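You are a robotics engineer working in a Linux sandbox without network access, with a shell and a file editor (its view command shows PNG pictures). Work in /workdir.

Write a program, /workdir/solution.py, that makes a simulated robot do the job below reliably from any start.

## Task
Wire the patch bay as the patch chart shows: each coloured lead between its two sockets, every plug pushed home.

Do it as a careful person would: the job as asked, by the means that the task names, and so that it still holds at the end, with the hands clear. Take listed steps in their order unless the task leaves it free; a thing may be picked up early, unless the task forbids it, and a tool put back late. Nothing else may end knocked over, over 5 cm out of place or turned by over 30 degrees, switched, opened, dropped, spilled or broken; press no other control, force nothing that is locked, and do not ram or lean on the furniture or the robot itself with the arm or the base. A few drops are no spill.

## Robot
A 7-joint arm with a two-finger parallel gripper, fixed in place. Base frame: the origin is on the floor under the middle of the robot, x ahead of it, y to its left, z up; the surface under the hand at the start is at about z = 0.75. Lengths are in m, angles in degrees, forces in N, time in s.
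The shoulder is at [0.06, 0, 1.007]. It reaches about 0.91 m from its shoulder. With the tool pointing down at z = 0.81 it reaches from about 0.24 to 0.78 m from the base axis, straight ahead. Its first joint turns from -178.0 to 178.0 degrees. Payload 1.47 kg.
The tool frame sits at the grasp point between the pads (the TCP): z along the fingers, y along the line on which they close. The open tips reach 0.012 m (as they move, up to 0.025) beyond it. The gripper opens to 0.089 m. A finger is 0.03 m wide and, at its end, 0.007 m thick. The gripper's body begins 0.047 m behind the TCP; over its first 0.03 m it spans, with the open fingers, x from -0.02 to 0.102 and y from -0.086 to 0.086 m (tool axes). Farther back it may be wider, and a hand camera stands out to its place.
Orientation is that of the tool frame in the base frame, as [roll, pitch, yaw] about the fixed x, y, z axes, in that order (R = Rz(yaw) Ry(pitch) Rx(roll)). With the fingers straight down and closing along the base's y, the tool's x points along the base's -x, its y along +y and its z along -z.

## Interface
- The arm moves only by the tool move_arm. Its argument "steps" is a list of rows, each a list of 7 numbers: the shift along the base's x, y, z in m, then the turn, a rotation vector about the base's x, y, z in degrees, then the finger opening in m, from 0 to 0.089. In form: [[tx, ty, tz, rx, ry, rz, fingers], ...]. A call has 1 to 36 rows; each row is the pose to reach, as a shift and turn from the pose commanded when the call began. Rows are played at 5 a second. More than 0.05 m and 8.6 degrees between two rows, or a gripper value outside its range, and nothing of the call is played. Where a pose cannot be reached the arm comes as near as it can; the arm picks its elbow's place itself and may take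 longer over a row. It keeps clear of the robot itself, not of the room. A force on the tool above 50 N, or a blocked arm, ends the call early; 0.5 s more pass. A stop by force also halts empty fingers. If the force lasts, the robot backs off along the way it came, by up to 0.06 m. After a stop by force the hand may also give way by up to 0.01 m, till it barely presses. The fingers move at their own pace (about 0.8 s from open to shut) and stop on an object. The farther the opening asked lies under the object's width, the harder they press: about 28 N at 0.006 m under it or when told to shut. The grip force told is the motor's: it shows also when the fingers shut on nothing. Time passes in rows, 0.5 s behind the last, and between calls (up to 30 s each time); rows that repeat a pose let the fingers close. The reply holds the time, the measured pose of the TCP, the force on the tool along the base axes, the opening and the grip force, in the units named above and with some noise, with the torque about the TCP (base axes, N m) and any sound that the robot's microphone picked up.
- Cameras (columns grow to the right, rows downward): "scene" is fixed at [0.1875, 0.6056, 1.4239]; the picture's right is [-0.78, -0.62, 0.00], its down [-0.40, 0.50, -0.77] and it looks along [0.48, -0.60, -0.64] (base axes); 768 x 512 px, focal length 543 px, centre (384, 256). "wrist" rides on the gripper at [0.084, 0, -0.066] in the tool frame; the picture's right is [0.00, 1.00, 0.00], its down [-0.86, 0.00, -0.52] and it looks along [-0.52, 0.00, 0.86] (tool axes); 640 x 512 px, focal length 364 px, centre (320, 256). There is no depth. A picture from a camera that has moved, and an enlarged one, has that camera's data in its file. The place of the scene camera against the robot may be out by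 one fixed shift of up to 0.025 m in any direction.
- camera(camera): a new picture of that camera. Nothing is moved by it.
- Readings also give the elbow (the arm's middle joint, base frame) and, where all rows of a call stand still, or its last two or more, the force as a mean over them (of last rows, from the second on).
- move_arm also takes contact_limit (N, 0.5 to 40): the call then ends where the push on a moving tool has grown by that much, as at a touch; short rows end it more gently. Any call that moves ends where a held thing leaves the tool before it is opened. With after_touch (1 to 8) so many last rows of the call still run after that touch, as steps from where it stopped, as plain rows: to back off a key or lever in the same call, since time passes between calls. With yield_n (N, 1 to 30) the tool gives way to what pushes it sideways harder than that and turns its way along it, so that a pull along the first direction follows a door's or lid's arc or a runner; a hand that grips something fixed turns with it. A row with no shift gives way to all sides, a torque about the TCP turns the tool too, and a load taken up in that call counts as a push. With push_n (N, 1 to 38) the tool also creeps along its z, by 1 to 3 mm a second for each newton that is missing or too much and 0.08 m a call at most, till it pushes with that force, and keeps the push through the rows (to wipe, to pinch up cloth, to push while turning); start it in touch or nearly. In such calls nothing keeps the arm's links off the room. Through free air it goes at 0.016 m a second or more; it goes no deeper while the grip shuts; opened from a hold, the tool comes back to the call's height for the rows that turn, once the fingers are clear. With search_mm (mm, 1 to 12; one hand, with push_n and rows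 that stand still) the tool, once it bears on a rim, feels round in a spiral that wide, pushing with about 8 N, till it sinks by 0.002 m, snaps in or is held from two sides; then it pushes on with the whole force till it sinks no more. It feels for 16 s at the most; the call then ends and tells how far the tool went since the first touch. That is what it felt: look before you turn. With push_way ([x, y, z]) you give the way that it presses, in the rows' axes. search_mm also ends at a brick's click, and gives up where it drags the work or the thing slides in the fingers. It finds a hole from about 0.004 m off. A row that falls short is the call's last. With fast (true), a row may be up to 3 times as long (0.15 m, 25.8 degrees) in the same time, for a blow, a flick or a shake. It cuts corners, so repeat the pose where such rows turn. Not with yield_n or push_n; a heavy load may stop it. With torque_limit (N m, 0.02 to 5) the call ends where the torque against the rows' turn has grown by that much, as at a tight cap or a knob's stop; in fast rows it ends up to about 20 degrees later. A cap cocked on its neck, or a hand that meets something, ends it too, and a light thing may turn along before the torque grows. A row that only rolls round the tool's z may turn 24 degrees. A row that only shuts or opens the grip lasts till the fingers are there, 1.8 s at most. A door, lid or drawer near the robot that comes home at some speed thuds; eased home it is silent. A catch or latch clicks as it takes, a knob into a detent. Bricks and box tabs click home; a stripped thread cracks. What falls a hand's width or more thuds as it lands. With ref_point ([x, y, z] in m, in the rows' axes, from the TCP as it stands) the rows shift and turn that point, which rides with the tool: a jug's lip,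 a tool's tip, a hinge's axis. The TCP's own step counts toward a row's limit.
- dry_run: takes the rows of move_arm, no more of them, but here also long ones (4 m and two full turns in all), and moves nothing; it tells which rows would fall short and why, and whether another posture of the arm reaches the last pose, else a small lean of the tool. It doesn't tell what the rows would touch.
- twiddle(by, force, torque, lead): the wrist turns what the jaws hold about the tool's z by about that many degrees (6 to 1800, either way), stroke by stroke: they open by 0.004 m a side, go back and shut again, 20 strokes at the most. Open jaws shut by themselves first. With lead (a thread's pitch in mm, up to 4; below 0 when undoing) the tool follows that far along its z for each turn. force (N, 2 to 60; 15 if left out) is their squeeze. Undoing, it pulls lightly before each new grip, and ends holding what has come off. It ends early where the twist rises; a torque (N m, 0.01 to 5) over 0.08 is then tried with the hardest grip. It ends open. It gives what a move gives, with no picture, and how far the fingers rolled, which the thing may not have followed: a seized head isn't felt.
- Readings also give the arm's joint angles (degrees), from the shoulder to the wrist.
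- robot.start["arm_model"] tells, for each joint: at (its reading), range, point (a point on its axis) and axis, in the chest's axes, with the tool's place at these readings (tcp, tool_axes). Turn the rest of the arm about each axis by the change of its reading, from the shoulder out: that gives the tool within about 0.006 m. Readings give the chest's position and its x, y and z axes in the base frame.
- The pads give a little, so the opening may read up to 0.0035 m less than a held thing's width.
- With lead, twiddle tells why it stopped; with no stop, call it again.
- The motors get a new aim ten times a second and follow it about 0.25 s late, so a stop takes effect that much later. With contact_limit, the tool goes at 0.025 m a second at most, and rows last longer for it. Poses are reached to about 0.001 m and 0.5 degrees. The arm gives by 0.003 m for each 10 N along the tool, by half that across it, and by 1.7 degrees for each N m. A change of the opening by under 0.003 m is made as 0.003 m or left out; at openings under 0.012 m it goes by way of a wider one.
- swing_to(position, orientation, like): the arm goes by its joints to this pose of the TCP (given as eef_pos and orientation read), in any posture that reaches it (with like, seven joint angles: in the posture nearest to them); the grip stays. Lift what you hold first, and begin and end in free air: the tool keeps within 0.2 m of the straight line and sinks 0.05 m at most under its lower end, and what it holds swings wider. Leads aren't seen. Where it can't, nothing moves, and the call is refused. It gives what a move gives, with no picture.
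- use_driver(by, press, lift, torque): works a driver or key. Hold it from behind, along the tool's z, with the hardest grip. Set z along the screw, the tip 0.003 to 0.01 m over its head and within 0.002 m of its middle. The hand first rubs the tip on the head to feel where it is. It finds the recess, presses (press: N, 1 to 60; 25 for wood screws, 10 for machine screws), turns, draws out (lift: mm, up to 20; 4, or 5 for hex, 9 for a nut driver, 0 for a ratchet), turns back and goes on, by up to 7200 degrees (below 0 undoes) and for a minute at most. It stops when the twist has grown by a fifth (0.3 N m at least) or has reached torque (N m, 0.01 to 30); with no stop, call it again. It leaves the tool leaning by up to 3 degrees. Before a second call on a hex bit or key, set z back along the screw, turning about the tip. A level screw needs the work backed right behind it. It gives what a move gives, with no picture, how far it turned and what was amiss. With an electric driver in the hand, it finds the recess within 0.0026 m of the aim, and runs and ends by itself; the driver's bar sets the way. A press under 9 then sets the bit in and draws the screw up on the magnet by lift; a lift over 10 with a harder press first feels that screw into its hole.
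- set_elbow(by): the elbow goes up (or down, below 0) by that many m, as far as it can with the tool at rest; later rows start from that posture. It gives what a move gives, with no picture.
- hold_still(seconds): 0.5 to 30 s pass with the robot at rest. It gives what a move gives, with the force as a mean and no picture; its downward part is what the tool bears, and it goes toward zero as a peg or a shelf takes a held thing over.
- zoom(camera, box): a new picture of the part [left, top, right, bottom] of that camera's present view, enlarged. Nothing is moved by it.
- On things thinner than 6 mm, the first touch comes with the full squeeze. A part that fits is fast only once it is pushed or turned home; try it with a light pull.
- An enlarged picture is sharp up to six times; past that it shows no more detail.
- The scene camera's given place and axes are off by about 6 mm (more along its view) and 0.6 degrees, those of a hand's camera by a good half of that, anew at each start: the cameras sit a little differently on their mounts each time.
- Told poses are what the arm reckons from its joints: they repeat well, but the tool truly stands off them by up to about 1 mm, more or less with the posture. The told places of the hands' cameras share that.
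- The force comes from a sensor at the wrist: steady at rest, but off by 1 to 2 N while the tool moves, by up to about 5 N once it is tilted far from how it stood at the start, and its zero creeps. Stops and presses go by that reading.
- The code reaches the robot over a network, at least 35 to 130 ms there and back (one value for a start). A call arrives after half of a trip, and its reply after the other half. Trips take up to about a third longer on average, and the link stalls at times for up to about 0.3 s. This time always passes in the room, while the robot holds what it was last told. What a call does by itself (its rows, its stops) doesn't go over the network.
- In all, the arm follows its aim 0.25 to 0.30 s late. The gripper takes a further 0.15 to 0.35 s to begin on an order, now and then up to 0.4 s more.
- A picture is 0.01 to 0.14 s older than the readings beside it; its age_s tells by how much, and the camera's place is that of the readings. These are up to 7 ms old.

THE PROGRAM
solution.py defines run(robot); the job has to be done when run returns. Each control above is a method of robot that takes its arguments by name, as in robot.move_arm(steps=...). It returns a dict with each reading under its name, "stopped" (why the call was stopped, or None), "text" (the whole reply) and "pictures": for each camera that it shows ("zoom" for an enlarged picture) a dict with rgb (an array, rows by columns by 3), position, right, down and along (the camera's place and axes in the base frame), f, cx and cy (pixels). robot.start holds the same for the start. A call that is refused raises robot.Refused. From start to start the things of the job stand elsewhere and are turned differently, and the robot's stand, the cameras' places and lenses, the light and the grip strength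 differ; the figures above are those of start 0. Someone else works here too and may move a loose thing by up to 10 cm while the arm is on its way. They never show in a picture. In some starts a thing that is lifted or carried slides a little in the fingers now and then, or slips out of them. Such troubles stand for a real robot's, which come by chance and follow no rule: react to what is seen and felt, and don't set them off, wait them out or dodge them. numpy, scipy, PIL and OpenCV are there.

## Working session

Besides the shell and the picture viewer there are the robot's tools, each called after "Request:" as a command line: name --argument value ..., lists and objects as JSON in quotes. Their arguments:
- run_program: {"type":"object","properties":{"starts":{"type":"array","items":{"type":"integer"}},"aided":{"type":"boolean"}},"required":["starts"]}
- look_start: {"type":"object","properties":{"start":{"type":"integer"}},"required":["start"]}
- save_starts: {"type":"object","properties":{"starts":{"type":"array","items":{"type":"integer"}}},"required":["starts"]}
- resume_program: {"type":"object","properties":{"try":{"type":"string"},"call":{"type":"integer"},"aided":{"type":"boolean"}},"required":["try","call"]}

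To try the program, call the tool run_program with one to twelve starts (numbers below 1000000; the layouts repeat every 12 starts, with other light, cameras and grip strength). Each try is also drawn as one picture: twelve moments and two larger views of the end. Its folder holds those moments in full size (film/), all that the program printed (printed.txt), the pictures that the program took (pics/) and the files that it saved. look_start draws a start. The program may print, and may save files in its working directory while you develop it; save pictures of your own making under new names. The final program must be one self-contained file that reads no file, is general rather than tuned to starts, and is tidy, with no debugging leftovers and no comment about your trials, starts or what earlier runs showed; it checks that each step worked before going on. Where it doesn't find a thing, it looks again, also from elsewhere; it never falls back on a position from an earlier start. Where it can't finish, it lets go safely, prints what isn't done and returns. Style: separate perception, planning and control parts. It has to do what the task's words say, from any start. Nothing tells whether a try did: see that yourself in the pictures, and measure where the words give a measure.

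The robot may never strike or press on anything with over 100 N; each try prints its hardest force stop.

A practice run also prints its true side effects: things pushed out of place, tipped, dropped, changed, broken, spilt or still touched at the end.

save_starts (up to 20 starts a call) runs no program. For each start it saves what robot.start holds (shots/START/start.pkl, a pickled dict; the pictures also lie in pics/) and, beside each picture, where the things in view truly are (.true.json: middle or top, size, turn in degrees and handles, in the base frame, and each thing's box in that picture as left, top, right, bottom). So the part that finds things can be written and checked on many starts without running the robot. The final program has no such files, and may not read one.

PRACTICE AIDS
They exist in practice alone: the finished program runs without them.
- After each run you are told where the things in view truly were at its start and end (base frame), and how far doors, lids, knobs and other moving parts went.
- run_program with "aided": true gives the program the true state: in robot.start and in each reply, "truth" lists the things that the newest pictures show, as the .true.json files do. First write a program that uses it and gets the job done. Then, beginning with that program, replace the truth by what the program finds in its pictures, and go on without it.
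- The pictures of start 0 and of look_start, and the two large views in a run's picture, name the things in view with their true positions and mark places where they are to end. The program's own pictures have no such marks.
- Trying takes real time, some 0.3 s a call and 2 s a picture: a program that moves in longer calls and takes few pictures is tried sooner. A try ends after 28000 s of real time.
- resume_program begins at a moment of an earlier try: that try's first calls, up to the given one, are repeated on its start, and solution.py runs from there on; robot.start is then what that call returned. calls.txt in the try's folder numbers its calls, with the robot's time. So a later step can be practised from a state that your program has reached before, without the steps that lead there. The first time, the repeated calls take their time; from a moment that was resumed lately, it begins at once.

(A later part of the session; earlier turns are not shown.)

View /workdir/tmp/v.png

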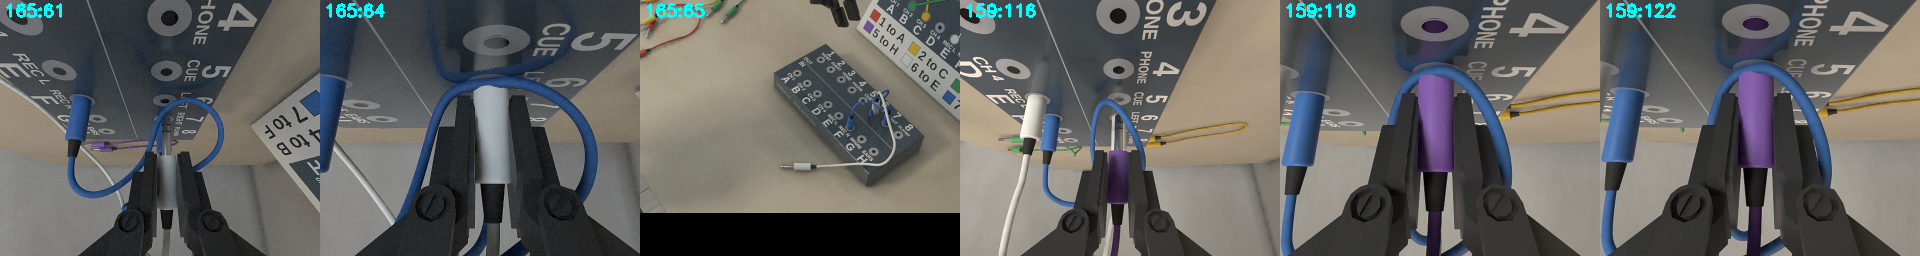

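```bash
cd /workdir && wc -l src/* && cat src/g_arm.py
```

```text
  180 src/a_geometry.py
  129 src/b_bay.py
   70 src/c_chart.py
  287 src/d_plugs.py
  160 src/e_room.py
  353 src/f_plans.py
  141 src/g_arm.py
  560 src/h_job.py
 1880 total
# ---------------------------------------------------------------------------
# Control: the arm
# ---------------------------------------------------------------------------

MOST_ROWS, MOST_TILT = 36, 22


class Setback(Exception):
    """A step did not work out; the job recovers and tries again."""


class OutOfReach(Setback):
    """The arm fell short of a pose."""


def needed(thing, complaint):
    """The thing, which must not be None."""
    if thing is None:
        raise Setback(complaint)
    return thing


class Arm:
    """Turns poses into rows, and keeps track of the pose last commanded."""

    def __init__(self, robot):
        self.robot, self.reading = robot, robot.start
        self.pose = Pose.read(self.reading, azimuth(self.reading["eef_pos"]) - self.reading["joint angles"][6])
        self.opening = WIDE_OPEN
        self.mount = np.zeros(6)
        self.heard_pop = False

    def heard(self, sound):
        return any(line.startswith("heard") and sound in line for line in self.reading["text"].splitlines())

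    @property
    def measured(self):
        return Pose.read(self.reading, self.pose.yaw)

    @property
    def force(self):
        return np.array(self.reading.get("mean force") or self.reading["contact_force"])

    @property
    def holding(self):
        return self.opening == 0 and self.reading["grip_width"] > 0.0025

    @property
    def holds_barrel(self):
        return self.opening == 0 and 0.0115 < self.reading["grip_width"] < 0.0162

    def rows(self, way):
        turns = [Rotation.from_matrix(pose.axes @ self.pose.axes.T).as_rotvec(degrees=True) for pose in way]
        return [np.r_[pose.position - self.pose.position, spin, self.opening].tolist() for pose, spin in zip(way, turns)]

    def play(self, way, **options):
        """One call; gives what cut it short, if anything did."""
        try:
            self.reading = self.robot.move_arm(steps=self.rows(way), **options)
        except self.robot.Refused as refusal:
            raise Setback(f"a move was refused ({refusal})") from refusal
        self.heard_pop |= self.heard("pop")
        trouble, fell_short = self.reading["stopped"], "out of reach" in self.reading["text"]
        self.pose = self.measured if trouble or fell_short or "push_n" in options or "yield_n" in options else way[-1]
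        if fell_short:
            raise OutOfReach("a pose is out of reach")
        return trouble

    def next_stretch(self, way, guarded):
        """As much of the way as one call takes. Tilting shifts the force sensor's zero, so a guarded call tilts the tool only so far."""
        too_far = [guarded and angle_between(pose.axes[:, 2], self.pose.axes[:, 2]) > MOST_TILT for pose in way[1:MOST_ROWS]]
        return way[:1 + (too_far + [True]).index(True)]

    def move(self, *poses, step=0.04, rest=0, **options):
        way = densify([self.pose, *poses], step)
        way += way[-1:] * rest
        was_holding = self.holding
        while way:
            rows = self.next_stretch(way, "contact_limit" in options)
            trouble = self.play(rows, **options)
            if was_holding and not self.holding:
                raise Setback("the plug slipped out of the fingers")
            if trouble and "left the tool" not in trouble:
                raise Setback(trouble.split(";")[0])
            gaps = [norm(pose.position - self.pose.position) + 0.1 * np.abs(pose.axes - self.pose.axes).max() for pose in rows]
            way = way[np.argmin(gaps) + 1:] or way[-1:] if trouble else way[len(rows):]

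    def move_until_touch(self, goal, tolerance, limit=5):
        """Go slowly to a pose; a touch may end the move within the tolerance."""
        try:
            self.move(goal, step=0.0025, contact_limit=limit)
        except Setback:
            if norm(self.pose.position - goal.position) > tolerance:
                raise

    def grip(self, opening):
        if opening != self.opening:
            self.opening = opening
            self.play([self.pose] * 3)

    def push_down(self, force, rows, by_way_of=(), **options):
        """Push with a force; tells whether something snapped in."""
        self.play([*by_way_of] + [self.pose] * rows, push_n=float(np.clip(force, 1, 38)), push_way=[0, 0, -1], **options)
        return self.heard("snap")

    def look(self, box=None):
        reply = self.robot.zoom(camera="wrist", box=box) if box else self.robot.camera(camera="wrist")
        return Picture(reply["pictures"]["zoom" if box else "wrist"], self.mount)

    def look_at_scene(self):
        return Picture(self.robot.camera(camera="scene")["pictures"]["scene"])

    @property
    def contorted(self):
        joints = self.reading["joint angles"]
        return abs(joints[2]) > 45 or abs(joints[4]) > 100

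    def swing(self, goal):
        """Go by the joints into the upright posture; tells whether that was possible."""
        bearing = azimuth(goal.position - SHOULDER)
        like = [bearing, -10, 0, 115, 0, 80, float(np.clip(bearing - goal.yaw, -170, 170))]
        try:
            self.reading = self.robot.swing_to(position=goal.position.tolist(), like=like,
                                               orientation=wrap(np.array([goal.roll + 180, -goal.pitch, goal.yaw])).tolist())
        except self.robot.Refused:
            return False
        self.heard_pop |= self.heard("pop")
        self.pose = Pose.read(self.reading, goal.yaw)
        return True

    def straighten(self, goal):
        """Go to a pose with the elbow up and the wrist the right way round. The hand swings out, so this needs free air."""
        for way in ([goal], [HOME], [HOME.shifted(0.1 * UP), goal]):
            if self.swing(goal):
                return
            with suppress(self.robot.Refused):
                self.reading = self.robot.set_elbow(by=0.2)
            with suppress(OutOfReach):
                self.move(*way)
```

```bash
cd /workdir && cat src/h_job.py | head -450
```

```text
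# ---------------------------------------------------------------------------
# Control: looking round
# ---------------------------------------------------------------------------

CALIBRATION_VIEWS = [(0.34, 0, 50), (0.28, -70, 45), (0.28, -70, 10), (0.24, 0, 20), (0.26, 130, -5), (0.28, 70, 35)]
INSPECTION_VIEWS = [(0.38, -60, 58), (0.36, -38, 55), (0.36, 38, 55), (0.38, 60, 58)]


class Scout:
    """Moves the empty hand about and keeps the picture of the room up to date."""

    def __init__(self, arm):
        self.arm = arm
        self.room = Room()
        self.patches, self.paper = [], None
        self.bay_disturbed = False

    def travel(self, goal, rest=0):
        """Go through free air; where a cord could catch on the hand, slowly and feeling for it."""
        arm, room = self.arm, self.room
        way = densify([arm.pose, *room.judge().route(arm.pose, goal, opening=max(arm.opening, JUST_OPEN))], 0.04)
        for wary, poses in itertools.groupby(way + [goal] * rest, room.among_cords):
            arm.move(*poses, **({"contact_limit": 8} if wary else {}))

    def go_home(self):
        try:
            self.travel(HOME)
        except OutOfReach:
            with suppress(OutOfReach):
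                self.travel(Pose(HOME.position, *self.arm.pose.angles))
            self.arm.straighten(HOME)
        if self.arm.contorted:
            self.arm.straighten(HOME)

    def look_from(self, pose, opening=WIDE_OPEN):
        self.travel(within_reach(pose), rest=2)
        self.arm.grip(opening)
        return self.arm.look()

    def sights(self, pictures, patch):
        return [Sight(picture, patch.rgb, self.paper) for picture in pictures]

    def find_bay(self):
        """Look for the bay from high above the table, then from the side."""
        room, self.bay_disturbed = self.room, False
        for y in (0, -0.2, 0.2):
            self.arm.move(Pose(np.array([0.5, y, 1.12]), 0.0, 35.0), rest=2)
            self.arm.grip(WIDE_OPEN)
            picture = self.arm.look()
            bay = follow_bay(picture, room.bay, room.free)
            if bay and picture.contains(picture.project(bay.to_base(1.3 * SOCKETS))).all():
                room.bay = bay
                return
        room.bay = room.bay or needed(locate_bay(self.arm.look_at_scene(), room.free), "the bay is nowhere to be seen")

    def study_bay(self):
        """Find the bay, and calibrate the hand camera on its sockets."""
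        self.arm.move(HOME)
        self.arm.straighten(HOME)
        self.find_bay()
        pictures = [self.look_from(viewing(self.room.bay.origin, *view)) for view in CALIBRATION_VIEWS]
        result = calibrate(pictures, locate_bay(pictures[0], self.room.free) or self.room.bay)
        self.arm.mount, self.room.bay = needed(result, "the pictures of the bay do not agree")

    def study_chart(self):
        for side, distance in [(0, 0.48), (0.15, 0.52), (-0.15, 0.52), (0, 0.42)]:
            picture = self.look_from(viewing(np.array([0.86, self.room.bay.origin[1] + side, 0.85]), distance, 60 * side, 70, 10))
            chart = locate_chart(picture)
            result = chart and read_chart(picture, chart)
            if result:
                self.patches, self.paper = result
                self.room.chart, self.room.loose = chart, {patch: [] for patch in self.patches}
                return
        raise Setback("the chart cannot be read")

    def loose_plugs(self, patch, pictures):
        standing = [Plug(self.room.bay.sockets[socket], -UP) for socket in patch.sockets if socket in self.room.filled]
        eye = pictures[0].origin
        return [plug for plug in find_plugs(self.sights(pictures, patch))
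                if self.room.distances(plug.at(np.array([-0.03, 0, 0.028]))).min() > -0.003
                and all(norm(np.cross(other.middle - eye, unit(plug.middle - eye))) > 0.015 for other in standing)]

    def track(self, patch, plug, pictures):
        """The plug as these newer pictures show it."""
        options = [(norm((seen.middle - plug.middle) * [1, 1, 0.5]), seen) for seen in self.loose_plugs(patch, pictures)]
        nearest = needed(cheapest(options, 0.06), "the plug is not where it was")
        self.room.note_moved(patch, plug, nearest)
        return nearest

    def look_over(self, spot):
        """Look down on a spot and note the loose plugs round it; gives those that show, by patch."""
        room, seen = self.room, {}
        if self.arm.contorted or self.bay_disturbed:
            self.go_home()
        if self.bay_disturbed:
            self.find_bay()
        picture = self.look_from(plan_overview(room, spot, self.arm.pose))
        bay = follow_bay(picture, room.bay, room.free)
        if bay and norm(bay.sockets - room.bay.sockets).max() > 0.01:
            self.find_bay()
        for patch in self.patches:
            count = len(room.empty(patch))
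            seen[patch] = self.loose_plugs(patch, [picture])[:count] if count else []
            unseen = [plug for plug in room.loose[patch] if all(norm(plug.middle - new.middle) > 0.025 for new in seen[patch])]
            unseen.sort(key=lambda plug: -norm(plug.middle - spot))
            room.loose[patch] = (seen[patch] + unseen)[:count]
        return seen

    def find(self, patch):
        """The lead's loose plugs, freshly seen: first where they should be, then all over the table."""
        hints, count = [plug.middle for plug in self.room.loose[patch]], len(self.room.empty(patch))
        centre = np.mean(hints or SWEEP, 0)
        found = []
        for spot in [centre] + hints[:2 * (len(hints) > 1)] + sorted(SWEEP, key=lambda spot: norm(spot - centre)):
            seen = self.look_over(spot)[patch]
            found = seen + [plug for plug in found if all(norm((plug.middle - new.middle)[:2]) > 0.025 for new in seen)]
            if len(found) >= count:
                break
        self.room.loose[patch] = found[:count]
        return found[:count]

    def inspect(self):
        """Check from several sides which sockets have their plugs; tells whether anything was not as noted."""
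        room = self.room
        self.go_home()
        self.find_bay()
        pictures, self.arm.heard_pop = [], False
        for distance, yaw, pitch in INSPECTION_VIEWS:
            pictures.append(self.look_from(viewing(room.bay.origin, distance, azimuth(room.bay.origin - SHOULDER) + yaw, pitch, 17)))
            self.go_home()
        bare = [socket for picture in pictures for socket in sight_sockets(picture, room.bay, 0.004)[0]]
        before = set(room.filled), set(room.home)
        for patch in self.patches:
            sights = self.sights(pictures, patch)
            for socket in patch.sockets:
                height = standing_height(sights, room.bay.sockets[socket])
                if height is None and bare.count(socket) > 1:
                    room.note_unplugged(socket)
                elif height is not None and socket not in bare and (height > 0.0045 or socket not in room.filled):
                    room.note_standing(socket, patch, height)
        return before != (set(room.filled), set(room.home))


# ---------------------------------------------------------------------------
# Control: handling leads and plugs
# ---------------------------------------------------------------------------

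HELD_PLUG_BOX = [220, 180, 420, 510]
HOME_GAP = 0.0033
ENTER_FORCE, PUSH_HOME_FORCE, MOST_PULL = 11.0, 23.0, 22.0
UNHOOKING_TURNS = [(0, 30), (0, -75), (-70, 20), (70, 20), (0, 65), (-70, -60), (70, -60), (0, 0)]


class Hand:
    """Picks plugs up, lays leads out and plugs them in. `held` is the plug in the fingers, in the tool frame."""

    def __init__(self, scout):
        self.scout, self.arm, self.room = scout, scout.arm, scout.room
        self.patch, self.held, self.came_from = None, None, None
        self.snagged, self.freed, self.vain_presses = set(), set(), Counter()
        self.sweeps = itertools.cycle((20, 90, 160, 55, -20, 125))
        self.sides = itertools.cycle((90, 0, 150, -60, 45))

    def close_in(self, patch, plug, plan):
        """Bring the fingers just short of the grasp that `plan` gives, following the plug if it shifts; gives plug and grasp."""
        scout = self.scout
        self.arm.grip(ROUND_PLUG)
        for _ in range(2):
            poses = plan_close_looks(self.room, needed(plan(plug), "no room to grasp the plug"))
            expected, plug = plug, scout.track(patch, plug, [scout.look_from(pose, ROUND_PLUG) for pose in poses])
            if norm(plug.middle - expected.middle) < 0.03:
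                break
        for _ in range(4):
            grasp = needed(plan(plug), "no room to grasp the plug")
            pictures = [scout.look_from(grasp.backed(0.035), ROUND_PLUG)]
            if still_there(*scout.sights(pictures, patch), plug):
                return plug, grasp
            plug = scout.track(patch, plug, pictures)
        raise Setback("the plug keeps shifting")

    def shut_on(self, plug, grasp):
        arm = self.arm
        arm.move_until_touch(grasp, 0.007)
        arm.grip(0)
        if not arm.holds_barrel:
            raise Setback("the fingers missed the barrel")
        held = plug.inside(arm.measured)
        self.held = Plug(held.front * [1, 0, 1], unit(held.way * [1, 0, 1]))

    def make_room(self, plug):
        """Sweep a plug's neighbours aside by spreading the fingers."""
        arm, between = self.arm, plan_spreading(self.room, plug, self.arm.pose)
        arm.grip(ROUND_CORD)
        arm.move(between.backed(0.035), step=0.01, contact_limit=5)
        arm.move_until_touch(between, 0.01)
        arm.grip(SPREAD)
        arm.move(between.backed(0.06), step=0.01, contact_limit=7)

    def pick_up(self, patch, plug, plan):
        plug, grasp = self.close_in(patch, plug, plan)
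        if hemmed_in(self.room, plug):
            self.make_room(plug)
            self.scout.look_over(plug.middle)
            plug, grasp = self.close_in(patch, min(self.room.loose[patch], key=lambda seen: norm(seen.middle - plug.middle)), plan)
        self.shut_on(plug, grasp)
        self.room.note_moved(patch, plug, None)
        self.patch, self.came_from = patch, plug

    def regrip(self):
        """Change to the inserting grasp while the plug rests on the table; the loosened fingers keep it from springing away."""
        arm, plug = self.arm, self.held.outside(self.arm.measured)
        for opening in LOOSE, LOOSE, ROUND_PLUG, ROUND_PLUG + 0.008:
            grasp = needed(plan_inserting_grasp(self.room, plug), "no room to change the grasp")
            arm.grip(opening)
            arm.move(*plan_leaning_back(self.room, arm.pose, grasp), step=0.003, contact_limit=7)
            self.shut_on(plug, grasp)
            plug = self.check_hold(doubt=5)
            if fit_to_insert(self.held):
                return
        raise Setback("the plug does not come to lie right in the fingers")

    def let_go(self, opening, distance):
        """Open the fingers and draw them straight back, out of any loop of cord."""
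        arm, self.held = self.arm, None
        arm.grip(opening)
        for pose in arm.pose.backed(0.035), within_reach(arm.pose.backed(distance)):
            with suppress(OutOfReach):
                arm.move(pose, step=0.01, contact_limit=7)

    def leave(self):
        self.room.note_moved(self.patch, None, self.held.outside(self.arm.pose))
        self.let_go(ROUND_PLUG, 0.06)

    def put_down(self, overturn=0):
        """Rest the held plug in front of the bay if its other end is plugged in, else back where it was."""
        anchors = [socket for socket in self.patch.sockets if socket in self.room.filled]
        places = tethered_places(self.room.bay, anchors[0]) if anchors else [self.came_from]
        way, end = plan_putting_down(self.room, self.arm.pose, self.held, places, overturn)
        self.arm.move(*way, step=0.02, contact_limit=7)
        self.arm.move_until_touch(end, 0.015)

    def hoist(self, other_end):
        try:
            self.arm.move(*plan_hoisting(self.room, self.arm.pose, self.held, other_end), step=0.02, contact_limit=5)
        except Setback:
            if self.arm.holding:
                self.snagged.add(self.patch)
            raise

    def slide_out(self):
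        """Draw the held lead along the table, out from between the cords of others that it would hook if lifted."""
        start, way = self.arm.pose.shifted(0.006 * UP), heading(azimuth(self.came_from.way))
        with suppress(Setback):
            self.arm.move(start, plan_sweep(self.room, start, self.held, way, 0.16), step=0.02, contact_limit=4)

    def pull_up(self):
        """Pull a cord upwards until it hangs slack."""
        arm, slack = self.arm, 0
        while slack < 2 or arm.pose.position[2] < TABLE_Z + HANG_HEIGHT + 0.02:
            arm.move(pulled_on(arm.pose, arm.force), step=0.005, rest=2)
            slack = slack + 1 if arm.force[2] > -3.5 else 0
            if norm(arm.force) > MOST_PULL or arm.pose.position[2] > TABLE_Z + CORD_LENGTH + 0.27:
                raise Setback("the cord is stuck")

    def draw_out(self, entry):
        """Free the held plug's cord from under the bay."""
        with suppress(OutOfReach):
            self.arm.move(*plan_drawing_out(self.arm.pose, self.held, entry), step=0.01, rest=2)
        self.pull_up()

    def lay(self, plan_place, side):
        place = plan_place(self.room, self.patch, side)
        way, end = plan_laying(self.room, self.arm.pose, self.held, place, side)
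        self.room.loose[self.patch], self.came_from = [partner(place, side)], place
        self.arm.move(*way, step=0.016, contact_limit=6)
        self.arm.move_until_touch(end, 0.015)
        self.leave()

    def is_trapped(self, patch):
        """Whether the lead's cord seems to run under the bay."""
        margin = 0.03 if patch in self.snagged else -0.01
        return patch not in self.freed and any(cord_entry(self.room.bay, plug, margin) is not None for plug in self.room.loose[patch])

    def move_lead(self, patch, plug, plan_place):
        """Lift a lead by this plug and lay it where `plan_place` says."""
        room, trapped = self.room, self.is_trapped(patch)
        self.pick_up(patch, plug, lambda seen: plan_lifting_grasp(room, seen, best_pitch=30 if trapped else 10))
        entry, others = cord_entry(room.bay, self.came_from, 0.06), room.loose[patch]
        if trapped and entry is not None:
            self.scout.bay_disturbed = True
            self.draw_out(entry)
        elif crossed(room, patch, self.came_from):
            self.slide_out()
            self.hoist(self.arm.pose.position)
        else:
            self.hoist((others or [plug])[0].middle)
        self.freed.add(patch)
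        self.lay(plan_place, inner_side(self.came_from, others))

    def check_hold(self, in_socket=False, doubt=1):
        """Measure anew how the plug sits in the fingers; gives it in the base frame. In a socket it may be partly hidden."""
        held = measure_held(self.arm.look(HELD_PLUG_BOX), self.arm.measured, self.held, in_socket, doubt)
        if held is None and not in_socket:
            raise Setback("the plug does not show between the fingers")
        self.held = held or self.held
        return self.held.outside(self.arm.measured)

    def take_aim(self, socket):
        """Bring the tip just over the socket, going by pictures that show both; gives the place of the hole."""
        arm = self.arm
        for _ in range(3):
            bay = needed(refine_bay(arm.look(), self.room.bay), "the sockets are not where they were")
            plug, hole = self.check_hold(), bay.sockets[socket]
            settled = angle_between(plug.way, -UP) < 5 and norm((plug.tip - hole)[:2]) < 0.006
            if angle_between(self.held.way, UP) > 60:
                raise Setback("the plug has turned in the fingers")
            arm.move(aimed(self.held, hole + (0.003 if settled else 0.01) * UP, arm.pose.yaw), step=0.004, rest=3, contact_limit=8)
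            if settled:
                break
        return hole

    def clear_hole(self, hole):
        """Drag any cord away from the hole with the plug's tip, each time in another direction."""
        arm, way = self.arm, heading(self.room.bay.yaw + next(self.sweeps))
        over = aimed(self.held, hole + 0.0012 * UP, arm.pose.yaw)
        start, end = over.shifted(-0.014 * way), plan_sweep(self.room, over, self.held, way, 0.07)
        with suppress(Setback):
            arm.move(start.shifted(0.01 * UP), start, end, step=0.005, contact_limit=5)
        arm.move(arm.pose.shifted(0.03 * UP), over.shifted(0.03 * UP), over.shifted(0.01 * UP), step=0.005, rest=2, contact_limit=8)

    def enter(self, socket, obstructed=False):
        """Feel the held plug into the socket, far enough for it to stand by itself."""
        arm = self.arm
        for attempt in range(3):
            hole = self.take_aim(socket)
            if attempt or obstructed:
                self.clear_hole(hole)
                hole = self.take_aim(socket)
            above, zero = arm.pose, arm.force[2]
            arm.push_down(ENTER_FORCE + zero, 3, search_mm=4 + attempt)
            if 0.006 < above.position[2] - arm.pose.position[2] < 0.018:
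                arm.push_down(ENTER_FORCE + zero, 5, plan_rocking(arm.pose, hole), yield_n=1)
                arm.push_down(1 + zero, 5, yield_n=1)
            plug = self.check_hold(in_socket=True)
            if plug.tip[2] < hole[2] - 0.008 and norm((plug.tip - hole)[:2]) < 0.008:
                self.room.note_standing(socket, self.patch, plug.front[2] - hole[2])
                return hole
            arm.move(arm.pose.raised_to(above.position[2] + 0.005), above.shifted(0.01 * UP), step=0.004, rest=2, contact_limit=15)
        raise Setback("the plug does not enter the socket")

    def grasp_standing(self, socket, hole, lift=0.0):
        """Shut the fingers on the plug in the socket, or above its barrel; gives the force reading at rest."""
        arm, height = self.arm, self.room.standing.get(socket, 0.0)
        self.patch, self.held = self.room.filled[socket], None
        arm.grip(JUST_OPEN)
        arm.move_until_touch(plan_pressing_grasp(self.room, hole, height + lift, arm.pose.yaw), 0.008, limit=7)
        arm.move(arm.pose, rest=2)
        zero = arm.force[2]
        arm.grip(0)
        if not arm.holding:
            self.room.note_unplugged(socket)
            raise Setback("the plug has fallen out of the socket")
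        self.held = Plug(hole + height * UP, -UP).inside(arm.measured)
        return zero

    def press_home(self, socket, hole):
        """Push the standing plug in: by its barrel and, if the fingers slide on that, by its shoulder."""
        arm, standing = self.arm, self.room.standing
        for lift, force in [(0, PUSH_HOME_FORCE), (0.03, PUSH_HOME_FORCE + 7)]:
            zero = self.grasp_standing(socket, hole, lift)
            if not arm.push_down(force + zero, 14, yield_n=1):
                arm.push_down(force + zero + 5, 8, yield_n=1)
            arm.push_down(1 + zero, 8, yield_n=1)
            standing[socket] = self.check_hold(in_socket=True).front[2] - hole[2]
            if standing[socket] < 0.007:
                break
        if standing[socket] < HOME_GAP:
            del standing[socket]
        else:
            self.vain_presses[socket] += 1
        self.let_go(JUST_OPEN, 0.2)

    def insert(self, socket):
        arm, room = self.arm, self.room
        arm.move(*plan_carry(room, socket, arm.pose, self.held), step=0.02, rest=1, contact_limit=7)
        hole = self.enter(socket)
        room.loose[self.patch] = tethered_places(room.bay, socket)[:len(room.empty(self.patch))]
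        self.press_home(socket, hole)

    def insert_first(self, patch, plug):
        self.arm.straighten(plan_poising(plug))
        self.pick_up(patch, plug, lambda seen: plan_inserting_grasp(self.room, seen))
        self.insert(patch.sockets[0])

    def insert_second(self, patch, plug):
        """A plug that can only be taken the wrong way round is merely laid better."""
        self.arm.straighten(plan_poising(plug))
        self.pick_up(patch, plug, lambda seen: plan_lifting_grasp(self.room, seen, tethered=True, best_pitch=-20))
        self.put_down(overturn=60)
        if self.held.way[0] < 0:
            self.leave()
            self.withdraw()
        else:
            self.regrip()
            self.insert(patch.sockets[1])

    def approach(self, socket):
        """Bring the empty hand near the plug in a socket."""
        arm, room = self.arm, self.room
        grasp = plan_pressing_grasp(room, room.bay.sockets[socket], room.standing.get(socket, 0.0), room.bay.yaw + next(self.sides))
        if norm(arm.pose.position - grasp.position) > 0.08:
            self.scout.go_home()
            arm.grip(JUST_OPEN)
            self.scout.travel(grasp.backed(0.08))

    def press_again(self, socket):
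        self.approach(socket)
        self.press_home(socket, self.room.bay.sockets[socket])

    def unplug(self, socket):
        arm, room = self.arm, self.room
        self.approach(socket)
        self.grasp_standing(socket, room.bay.sockets[socket])
        arm.move(arm.pose.shifted((0.04 - room.standing.setdefault(socket, 0.0)) * UP), step=0.002, rest=2, contact_limit=MOST_PULL)
        room.note_unplugged(socket)
        arm.heard_pop, self.vain_presses[socket] = False, 0
        self.came_from = plan_lane(room, self.patch, LEFT)

    def reseat(self, socket):
        """Take out a plug that would not go home, clear its socket and put it in again."""
        self.unplug(socket)
        self.press_home(socket, self.enter(socket, obstructed=True))

    def withdraw(self):
        """Take the empty hand clear. If a cord has caught on it, try again with the hand turned in one way after another."""
        arm, yaw = self.arm, self.arm.pose.yaw
        for turned, pitch in UNHOOKING_TURNS:
            with suppress(Setback):
                with suppress(OutOfReach):
                    arm.move(*plan_withdrawal(arm.pose), step=0.02, contact_limit=6)
                return
            way = plan_slackening(needed(self.room.bay, "the hand is blocked"), arm.pose, yaw + turned, pitch)
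            with suppress(Setback):
                arm.move(*way, step=0.01, contact_limit=6)
        self.pull_up()

    def recover(self):
        """Get the hand empty and clear after a setback."""
        arm = self.arm
        self.scout.bay_disturbed = True
```

```bash
cd /workdir && sed -n 450,560p src/h_job.py
```

```text
        self.scout.bay_disturbed = True
        in_socket = self.patch and any(socket in self.room.standing for socket in self.patch.sockets)
        with suppress(Setback):
            if arm.holding and self.held and not in_socket:
                self.put_down()
        if self.held and not in_socket:
            self.room.note_moved(self.patch, None, lying(*arm.pose.to_base(self.held.middle)[:2], arm.pose.yaw))
        with suppress(Setback):
            self.let_go(max(arm.opening, JUST_OPEN), 0.12)
        with suppress(Setback):
            self.withdraw()
        with suppress(Setback):
            self.scout.go_home()


# ---------------------------------------------------------------------------
# Control: the job
# ---------------------------------------------------------------------------

MOST_SECONDS = 10000


class Job:
    def __init__(self, robot):
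        self.scout = Scout(Arm(robot))
        self.hand, self.room = Hand(self.scout), self.scout.room
        self.parkings = []

    def attempt(self, step, *arguments):
        try:
            step(*arguments)
            return True
        except Setback as setback:
            print(f"Setback: {setback}.")
            self.hand.recover()
            return False

    def move_lead(self, patch, plugs, plan_place, tries):
        plugs = easiest_first(self.room, plugs)
        if not plugs:
            raise Setback("no plug of the lead can be reached")
        self.hand.move_lead(patch, plugs[tries % len(plugs)], plan_place)

    def hinders(self, other, patch):
        """Whether another lead has to be moved before this one is wired."""
        if other is patch or len(self.room.empty(other)) < 2 or self.parkings.count(other) >= 4:
            return False
        return self.hand.is_trapped(other) or any(in_the_way(self.room.bay, patch.sockets[0], plug) for plug in self.room.loose[other])

    def park(self, other, patch):
        plugs = self.scout.find(other)
        if self.hinders(other, patch):
            self.parkings.append(other)
            self.move_lead(other, plugs, plan_parking, self.parkings.count(other) - 1)

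    def advance(self, patch, tries):
        """Take the next step with a lead; `tries` counts the steps since a plug last went home or came out."""
        room, hand, (first, second) = self.room, self.hand, patch.sockets
        for socket in patch.sockets:
            if socket in room.standing:
                return hand.press_again(socket) if hand.vain_presses[socket] < 2 else hand.reseat(socket)
        plugs, empty = self.scout.find(patch), room.empty(patch)
        for other in 2 * self.scout.patches:
            if self.hinders(other, patch):
                self.attempt(self.park, other, patch)
                plugs = self.scout.find(patch)
        if len(plugs) < len(empty) and self.scout.inspect():
            return None
        if len(empty) == 2:
            plug = ready_plug(room, first, plugs, strictly=tries < 2) if tries % 5 < 4 else None
            return hand.insert_first(patch, plug) if plug else self.move_lead(patch, plugs, plan_lane, tries)
        if empty == [second] and plugs and tries < 5 and plan_lifting_grasp(room, plugs[0], tethered=True):
            return hand.insert_second(patch, plugs[0])
        hand.unplug(first if empty == [second] else second)
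        hand.hoist(room.bay.sockets[empty[0]])
        return hand.lay(plan_lane, LEFT if empty == [second] else RIGHT)

    def wire(self, patch):
        tries = 0
        for _ in range(24):
            before = self.room.home
            if before.issuperset(patch.sockets) or self.scout.arm.reading["time_s"] > MOST_SECONDS:
                return
            self.attempt(self.advance, patch, tries)
            tries = tries + 1 if self.room.home == before else 0

    def survey(self):
        for spot in SWEEP:
            self.scout.look_over(spot)

    def unfinished(self):
        return [patch for patch in work_order(self.scout.patches) if not self.room.home.issuperset(patch.sockets)]

    def work(self):
        for step in (self.scout.study_bay, self.scout.study_chart, self.survey):
            if not any(self.attempt(step) for _ in range(3)):
                print("Not done: no lead has been wired.")
                return
        for _ in range(5):
            for patch in self.unfinished():
                if not self.scout.arm.heard_pop:
                    self.wire(patch)
            self.attempt(self.scout.inspect)
            if not self.unfinished():
                break
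        self.attempt(self.scout.travel, HOME)
        print("\n".join(f"Not done: {patch.name}." for patch in self.unfinished()) or "All leads are wired.")


def run(robot):
    Job(robot).work()
```

```bash
cd /workdir && cat src/f_plans.py
```

```text
# ---------------------------------------------------------------------------
# Planning: views, grasps and ways
# ---------------------------------------------------------------------------

PAD_CORNERS = np.array([[-0.015, 0, 0.025], [0.015, 0, 0.025]])
LANE, HANG_HEIGHT, NEAREST_X = -0.2, 0.43, 0.26
LEFT, RIGHT = 1, -1
LAYING_WAY = [(0.07, 0.1, HANG_HEIGHT), (0.07, 0.1, 0.36), (-0.04, 0.05, 0.28), (-0.1, 0, 0.16), (-0.04, 0, 0.08), (0, 0, 0.03), (0, 0, 0.012)]
SWEEP = [np.array([x, y, LYING_Z]) for x, y in [(0.45, 0), (0.45, -0.36), (0.68, -0.36), (0.68, 0), (0.68, 0.36), (0.45, 0.36)]]


def within_wrist_range(yaw, position):
    """The same yaw, counted so that the last joint can reach it."""
    return azimuth(position) + 10 + wrap(yaw - azimuth(position) - 10)


def viewing(point, distance, yaw, pitch, above_centre=0.0):
    """The pose in which the hand camera has the point that many degrees above the middle of its picture."""
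    angle = np.radians(CAMERA_TILT - above_centre)
    return Pose.placing(CAMERA + distance * np.array([-np.sin(angle), 0, np.cos(angle)]), point, yaw, pitch)


def plan_overview(room, point, now):
    """A pose near the present one from which the point shows from well above."""
    judge, options = room.judge(), []
    for yaw, pitch in itertools.product(range(-135, 136, 45), (-5, 10, 25, 40)):
        pose = viewing(point, 0.38, yaw, pitch, 12)
        ray = pose.to_base(CAMERA) - point
        hidden = room.distances(point + np.linspace(0.05, 0.5, 8)[:, None] * ray).min() < 0.01
        turning = abs(yaw - now.yaw) + abs(yaw - azimuth(point)) * 1.1
        options.append((judge.cost(pose, WIDE_OPEN, 0.04) + hidden + angle_between(ray, UP) / 60 + turning / 400, pose))
    return cheapest(options)


def resting(room, pose):
    """The pose, raised if need be so that the pads stay off the table and the bay."""
    corners = pose.to_base(PAD_CORNERS)
    return pose.shifted(max(room.floor(corners.mean(0)) + 0.0007 - corners[:, 2].min(), 0) * UP)


def grasp_pose(room, plug, yaw, pitch, along):
    """The pose in which the ends of the pads take the plug `along` its axis, as deep as what it lies on allows."""
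    way = plug.way @ Pose(plug.front, yaw, pitch).axes
    under = np.cross(way, [0, 1, 0]) * np.sign(way[0])
    corner = PAD_CORNERS[(PAD_CORNERS @ under).argmax()]
    for depth in np.arange(0.009, 0.004, -0.0005):
        line = corner - depth * under + np.linspace(-0.04, 0.04, 161)[:, None] * way
        covered = line[np.all(np.abs(line[:, ::2]) <= PAD_CORNERS[1, ::2], axis=1)]
        pose = Pose.placing(covered.mean(0), plug.at(along), yaw, pitch)
        if pose.to_base(PAD_CORNERS)[:, 2].min() > room.floor(plug.middle) + 0.0005:
            break
    return pose


def grasp_cost(judge, pose):
    return max(judge.cost(pose.backed(distance), margin=0.006) for distance in (0, 0.015, 0.04, 0.08))


def plan_inserting_grasp(room, plug):
    """A grasp from behind with the camera over the tip, so that the plug can be turned tip down and aimed."""
    judge, options = room.judge(plug.middle), []
    for slant in (37, 41, 45):
        pose = grasp_pose(room, plug, azimuth(plug.way) % 360, 90 - slant - plug.droop, -0.022)
        options.append((grasp_cost(judge, pose) + (slant - 37) / 30, pose))
    return cheapest(options, 1.1)


def fit_to_insert(held):
    """Whether the pads hold enough of the barrel, at a slant that leaves the hand room over the bay."""
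    barrel = held.at(np.linspace(-BARREL_LENGTH, 0, 35))
    covered = np.all(np.abs(barrel[:, ::2]) <= PAD_CORNERS[1, ::2], axis=1)
    straight = 25 < angle_between(held.way, UP) < 48 and abs(held.way[1]) < 0.1
    return straight and covered.sum() >= 8 and ((PAD_CORNERS - held.front) @ held.way).max() < 0.0125


def plan_leaning_back(room, now, grasp):
    """The way from one grasp on a lying plug to another, with the pads just off the table."""
    return [resting(room, now.towards(grasp, share)).shifted(0.001 * UP) for share in (0.25, 0.5, 0.75, 1)]


def plan_poising(plug):
    """A pose high over a plug in front of the bay, in which the arm can take up a good posture for inserting it."""
    x, y, _ = plug.at(-0.08)
    return Pose(np.array([np.clip(x, 0.38, 0.5), y, 1.06]), 100.0, 20.0)


def plan_close_looks(room, grasp):
    """Two poses over a grasp for a stereo look at the plug, upright if there is room for that."""
    judge, options = room.judge(), []
    for k, pitch in enumerate((np.clip(grasp.pitch, -10, 20), grasp.pitch)):
        over = Pose(grasp.position + 0.015 * UP, grasp.yaw, pitch)
        poses = [over.shifted(over.axes @ [-0.005, 0.03 * side, -0.09]) for side in (-1, 1)]
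        options.append((max(map(judge.cost, poses)) + 0.3 * k, poses))
    return cheapest(options)


def plan_lifting_grasp(room, plug, tethered=False, best_pitch=10):
    """A grasp from above.

    A tethered plug is never wound the other way. The camera is over its tip if possible, else well above its cord."""
    judge, options = room.judge(plug.middle), []
    for side, pitch, along in itertools.product((180, 0) if tethered else (180, 0, 360), range(-30, 51, 10), (-0.017, -0.007, -0.027)):
        yaw = azimuth(plug.way) % 360 - side
        if abs(yaw - azimuth(plug.front)) < (210 if tethered else 195):
            pose = grasp_pose(room, plug, yaw, pitch, along)
            awkward = abs(yaw - azimuth(plug.front)) / 400 + abs(pitch - best_pitch) / 200 + 15 * abs(along + 0.017)
            end_on = ramp(abs(unit(plug.middle - pose.backed(0.05).to_base(CAMERA)) @ plug.way), 0.78, 1)
            over_cord = (tethered and side > 0) * (2 + 1.5 * ramp(pitch, 30, -10))
            options.append(((2 if tethered else 1) * grasp_cost(judge, pose) + awkward + 2 * end_on + over_cord, pose))
    return cheapest(options, 5.5 if tethered else 4.0)


def hemmed_in(room, plug):
    """Whether another plug lies too close beside this one for a finger to get between them."""
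    barrels = [other.at(np.linspace(-0.029, -0.005, 5)) for plugs in room.loose.values() for other in plugs]
    return any(0.008 < norm(barrel - plug.middle).min() < 0.023 for barrel in barrels)


def plan_spreading(room, plug, now):
    """Where the nearly shut fingers get between a plug and its neighbours: round its cord or round its shaft."""
    judge, options = Judge(room, [], [], 0.0), []
    others = np.array([other.at(-0.02) for plugs in room.loose.values() for other in plugs if other is not plug])
    for along in (-0.052, 0.019):
        pose = grasp_pose(room, plug, now.yaw, now.pitch, along)
        options.append((judge.cost(pose, SPREAD) + ramp(norm(others - plug.at(along)).min(), 0.06, 0), pose))
    return cheapest(options)


def easiest_first(room, plugs):
    """Those of the plugs that can be lifted, the one with most room round it first."""
    grasps = [(plug, plan_lifting_grasp(room, plug)) for plug in plugs]
    costs = [(room.judge(plug.middle).cost(grasp, margin=0.03), plug) for plug, grasp in grasps if grasp]
    return [plug for _, plug in sorted(costs, key=lambda option: option[0])]


def work_order(patches):
    """From the far end of the numbered row towards socket 1, so that the hand can always lean over empty sockets."""
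    return sorted(patches, key=lambda patch: -(patch.sockets[0] % 8))


def lying(x, y, facing):
    return Plug(np.array([x, y, LYING_Z]) + heading(facing) * BARREL_LENGTH / 2, heading(facing))


def lane_place(bay, out, across, facing):
    """A plug lying in front of the bay."""
    x, y, _ = bay.to_base([out, across, 0])
    return lying(max(x, 0.29), y, bay.yaw + facing)


def in_the_way(bay, socket, plug):
    """Whether a plug lies where the lead for this socket is to be laid out."""
    out, across, _ = bay.to_local(plug.middle) - SOCKETS[socket] * [0, 1, 0]
    return -0.31 < out < -BAY_HALF[0] and -0.15 < across < 0.19


def inner_side(plug, others):
    """On which side of a plug its cord doubles back: it keeps the shape of a hairpin."""
    return RIGHT if others and np.cross(plug.way, others[0].middle - plug.middle)[2] < 0 else LEFT


def partner(place, side):
    """Where the other plug of a hairpin lies."""
    return Plug(place.front + 0.06 * side * np.cross(UP, place.way), place.way)


def legs(plugs):
    """Points along plugs and the straight parts of their cords."""
    return np.array([plug.at(np.linspace(0, -0.2, 11)) for plug in plugs]).reshape(-1, 3)


def crossed(room, patch, plug):
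    """Whether another lead seems to lie across the cord of this plug."""
    return norm(legs(room.other_plugs(patch))[:, None] - legs([plug] + room.loose[patch])).min(initial=1) < 0.015


def least_crowded(room, patch, places, side):
    """Of the places for a lead's held plug, one of the first where the lead keeps away from everything else."""
    others, options = np.reshape([plug.middle for plug in room.other_plugs(patch)], (-1, 1, 3)), []
    for k, place in enumerate(places):
        points = legs([place, partner(place, side)])
        gaps = np.minimum(norm(others - points).min(0, initial=1), 1.5 * room.distances(points))
        options.append((ramp(gaps, 0.09, 0) ** 2 @ np.tile([3, 2, 1] + [0.5] * 8, 2) + 0.3 * k / len(places), place))
    return cheapest(options)


def plan_lane(room, patch, side):
    """Where to lay a plug so that its lead lies in front of the bay with both tips towards socket 1.

    From there both plugs go in without twisting the cord, and its loop leans away from the free sockets."""
    shifts = sorted(itertools.product((0, -0.03), (0, 0.03, -0.03)), key=norm)
    across = SOCKETS[patch.sockets[0], 1] + 0.085 + 0.01 * side
    return least_crowded(room, patch, [lane_place(room.bay, LANE + 0.035 * side + out, across + along, 100 - 5 * side)
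                                       for out, along in shifts], side)


def plan_parking(room, patch, side):
    """Where to lay a plug so that its lead is out of the way, to one side of the bay."""
    places = [lying(x, room.bay.origin[1] + across, facing * np.sign(across))
              for across in (-0.37, 0.37, -0.44, 0.44, -0.51, 0.51) for x in (0.35, 0.42) for facing in (180, 135)]
    places = [place for place in places if abs(room.bay.to_local(place.middle)[1]) > 0.35 and abs(place.middle[1]) < 0.53]
    return least_crowded(room, patch, places, side)


def ready_plug(room, socket, plugs, strictly):
    """The plug to put into the socket if it lies right for that (strictly: its whole lead), else None."""
    def in_lane(plug):
        out, across, _ = room.bay.to_local(plug.middle) - SOCKETS[socket]
        return -0.36 < out < -0.14 and -0.02 < across < 0.17 and 55 < wrap(azimuth(plug.way) - room.bay.yaw) < 165

    plugs = sorted(filter(in_lane, plugs), key=lambda plug: -room.bay.to_local(plug.middle)[0])
    if strictly and (len(plugs) < 2 or inner_side(plugs[0], plugs[1:]) != LEFT):
        return None
    return next((plug for plug in plugs[:1 if strictly else 2] if plan_inserting_grasp(room, plug)), None)


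def tethered_places(bay, socket):
    """Places in front of the bay for the loose plug of a lead whose other plug is in the socket."""
    return [lane_place(bay, out, SOCKETS[socket, 1] + across, 103) for out in (-0.18, -0.2) for across in (0.03, 0.06, 0)]


def laid_down(room, held, place):
    """The pose that lays a held plug flat at a place."""
    slope = np.degrees(np.arctan(held.way[2] / held.way[0]))
    yaw = within_wrist_range(azimuth(place.way) + (180 if held.way[0] < 0 else 0), place.front)
    return resting(room, Pose.placing(held.middle, place.middle + 0.002 * UP, yaw, np.clip(slope, -35, 55)))


def plan_putting_down(room, now, held, places, overturn):
    """The way that takes a held plug to the best of the places with its cord trailing.

    A plug that has far to turn goes `overturn` degrees beyond its place first, because its cord springs back."""
    judge, options = room.judge(), []
    ends = [laid_down(room, held, place) for place in places]
    end = cheapest([(judge.cost(pose, margin=0.03, held=held) + 0.02 * k, pose) for k, pose in enumerate(ends)])
    spin = end.yaw - now.yaw
    beyond = Pose.placing(held.tail, end.to_base(held.tail), end.yaw + overturn * np.sign(spin) * (abs(spin) > 65), end.pitch)
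    for height in (0.025, 0.05, 0.08, 0.12, 0.16, 0.22):
        lift = max(LYING_Z + height - now.to_base(held.middle)[2], 0.015)
        way = [now.shifted(lift * UP), beyond.shifted(height * UP), end.shifted(height * UP)]
        options.append((judge.way_cost(way, held=held) + 4 * height, way + [end.shifted(0.012 * UP)]))
    return cheapest(options), end


def hanging(room, held, point, yaw, pitch):
    """The pose within reach, and clear of the bay, in which the held lead hangs free nearest to a point."""
    spots = np.array(list(itertools.product(np.arange(0.3, 0.63, 0.02), np.arange(-0.46, 0.47, 0.02), [TABLE_Z])))
    spots = spots[room.distances(spots) > 0.07]
    poses = [Pose.placing(held.at(-0.06), spot + HANG_HEIGHT * UP, yaw, pitch) for spot in spots]
    return cheapest([(norm(spot - point) + 30 * overreach(pose), pose) for spot, pose in zip(spots, poses)])


def plan_hoisting(room, grasp, held, other_end):
    """The way that lifts a lead off the table, so that it sweeps nothing along when it is carried."""
    pitch = np.clip(grasp.pitch, 0, 30)
    return [grasp.shifted(0.08 * UP), hanging(room, held, (grasp.position + other_end) / 2, grasp.yaw, pitch)]


def plan_laying(room, now, held, place, side):
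    """The way that carries a hanging lead round the bay, sets its lower plug down and lays it as a hairpin."""
    end = laid_down(room, held, place)
    offsets = LAYING_WAY @ np.array([place.way, side * np.cross(UP, place.way), UP])
    way = [within_reach(end.shifted(offset)) for offset in offsets]
    fronts = [room.bay.to_base([LANE, room.bay.to_local(pose.position)[1], 0]) for pose in (now, way[0])]
    corners = [hanging(room, held, front, *now.towards(end, share).angles[:2]) for front, share in zip(fronts, (0.3, 1))]
    return corners + way, end


def cord_entry(bay, plug, margin=-0.01):
    """Where the plug's cord meets the bay if it goes straight on; None if it passes by more than the margin."""
    line = plug.at(-np.arange(0.04, 0.17, 0.002))
    gaps = box_distance(bay.to_local(line)[:, :2], -BAY_HALF, BAY_HALF)
    return line[np.maximum(gaps, 0).argmin()] if gaps.min() < margin and line[:, 2].max() < TABLE_Z + 0.04 else None


def plan_drawing_out(grasp, held, entry):
    """The swing that stands a trapped cord up at the bay's edge."""
    middle = grasp.to_base(held.middle)
    axis = unit(np.cross(middle - entry, UP))
    return [Pose.placing(held.middle, entry + 0.98 * turn(axis, angle) @ (middle - entry), grasp.yaw,
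                         grasp.pitch + angle * np.sign(held.way[0])) for angle in (15, 30, 45, 60, 72)]


def pulled_on(pose, force):
    """The next pose in pulling a cord up. It gives way sideways, so as not to drag the bay, as far as the arm reaches."""
    way = 0.02 * UP + np.clip(0.004 * force, -0.012, 0.012) * [1, 1, 0] * (force[2] < -2.5)
    return within_reach(Pose(pose.position + way, pose.yaw, 0.93 * pose.pitch))


def plan_withdrawal(now):
    """The way up and to the middle, without turning the hand."""
    return [within_reach(pose) for pose in (now.raised_to(HOME.position[2]), Pose(HOME.position, *now.angles))]


def plan_slackening(bay, now, yaw, pitch):
    """The way that slackens a cord between the bay and the hand, and then turns the hand."""
    anchor = cheapest([(norm(socket - now.position), socket) for socket in bay.sockets])
    slack = now.shifted(0.05 * unit(anchor - now.position)).raised_to(min(now.position[2], anchor[2] + 0.1))
    return [slack, Pose(slack.position, yaw, pitch)]


def aimed(held, point, yaw):
    """The pose that has the held plug upright with its tip at the point."""
    return Pose.placing(held.tip, point, yaw, -np.degrees(np.arctan2(held.way[0], held.way[2])))


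def tilted(held, point, yaw, droop):
    """The pose that has the held plug's tail at the point and its tip that many degrees downwards."""
    return Pose.placing(held.tail, point, yaw, aimed(held, point, yaw).pitch + 90 - droop)


def plan_lean(room, socket, held):
    """The yaw towards which the hand can lean while it inserts the held plug: towards socket 1 if there is room."""
    judge, options = room.judge(), []
    for turned in range(0, 96, 5):
        pose = aimed(held, room.bay.sockets[socket] - 0.02 * UP, room.bay.yaw + 90 + turned)
        hidden = judge.plugs.query(pose.to_base(np.linspace(CAMERA, held.front, 12)))[0].min() < 0.015
        options.append((judge.cost(pose, JUST_OPEN) + judge.cost(pose.backed(0.05), JUST_OPEN) + 3 * hidden + turned / 60, pose.yaw))
    return cheapest(options)


def plan_carry(room, socket, grasp, held):
    """The way of a plug from the table round those already in, to just above its socket."""
    bay, goal, yaw = room.bay, SOCKETS[socket], plan_lean(room, socket, held)
    near = goal + 0.04 * heading(yaw - bay.yaw)
    return [grasp.shifted(0.03 * UP), tilted(held, bay.to_base([-0.13, near[1] + 0.01, 0.08]), yaw, 45),
            tilted(held, bay.to_base(near + 0.1 * UP), yaw, 70), aimed(held, bay.to_base(goal + 0.014 * UP), yaw)]


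def plan_sweep(room, start, held, way, farthest):
    """The pose up to which the held plug can be drawn along a level way."""
    judge = room.judge()
    ends = [(share, start.shifted(share * farthest * way)) for share in (1, 0.85, 0.7, 0.5, 0.3, 0)]
    return cheapest([(judge.way_cost([start, end], margin=0.005, held=held) + 30 * max(NEAREST_X - end.to_base(held.front)[0], 0)
                      - 0.7 * share, end) for share, end in ends])


def plan_rocking(now, hole):
    """Small steps that tip the hand a little to and fro about the hole."""
    tilts = [(0, 0, 0), (0, -5, 0), (0, -3, -3), (0, -3, 3), (0, 0, 0)]
    return densify([Pose.placing(now.to_local(hole), hole, *(now.angles + tilt)) for tilt in tilts], 0.01, 1.0)


def plan_pressing_grasp(room, hole, height, yaw):
    """A grasp on a standing plug whose axis runs through the tool's centre, so that pushing does not tilt it."""
    judge, options = room.judge(Plug(hole, -UP).middle), []
    for turned, pitch in itertools.product((0, -15, 15, -30, 30, -60, 60, 90), (-35, -25, -15)):
        home = Pose(hole + 0.035 * UP, yaw + turned, pitch)
        if home.yaw < 200:
            options.append((judge.cost(home, JUST_OPEN, 0.005) + abs(turned) / 100 + abs(pitch + 35) / 60, home.shifted(height * UP)))
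    return cheapest(options)
```

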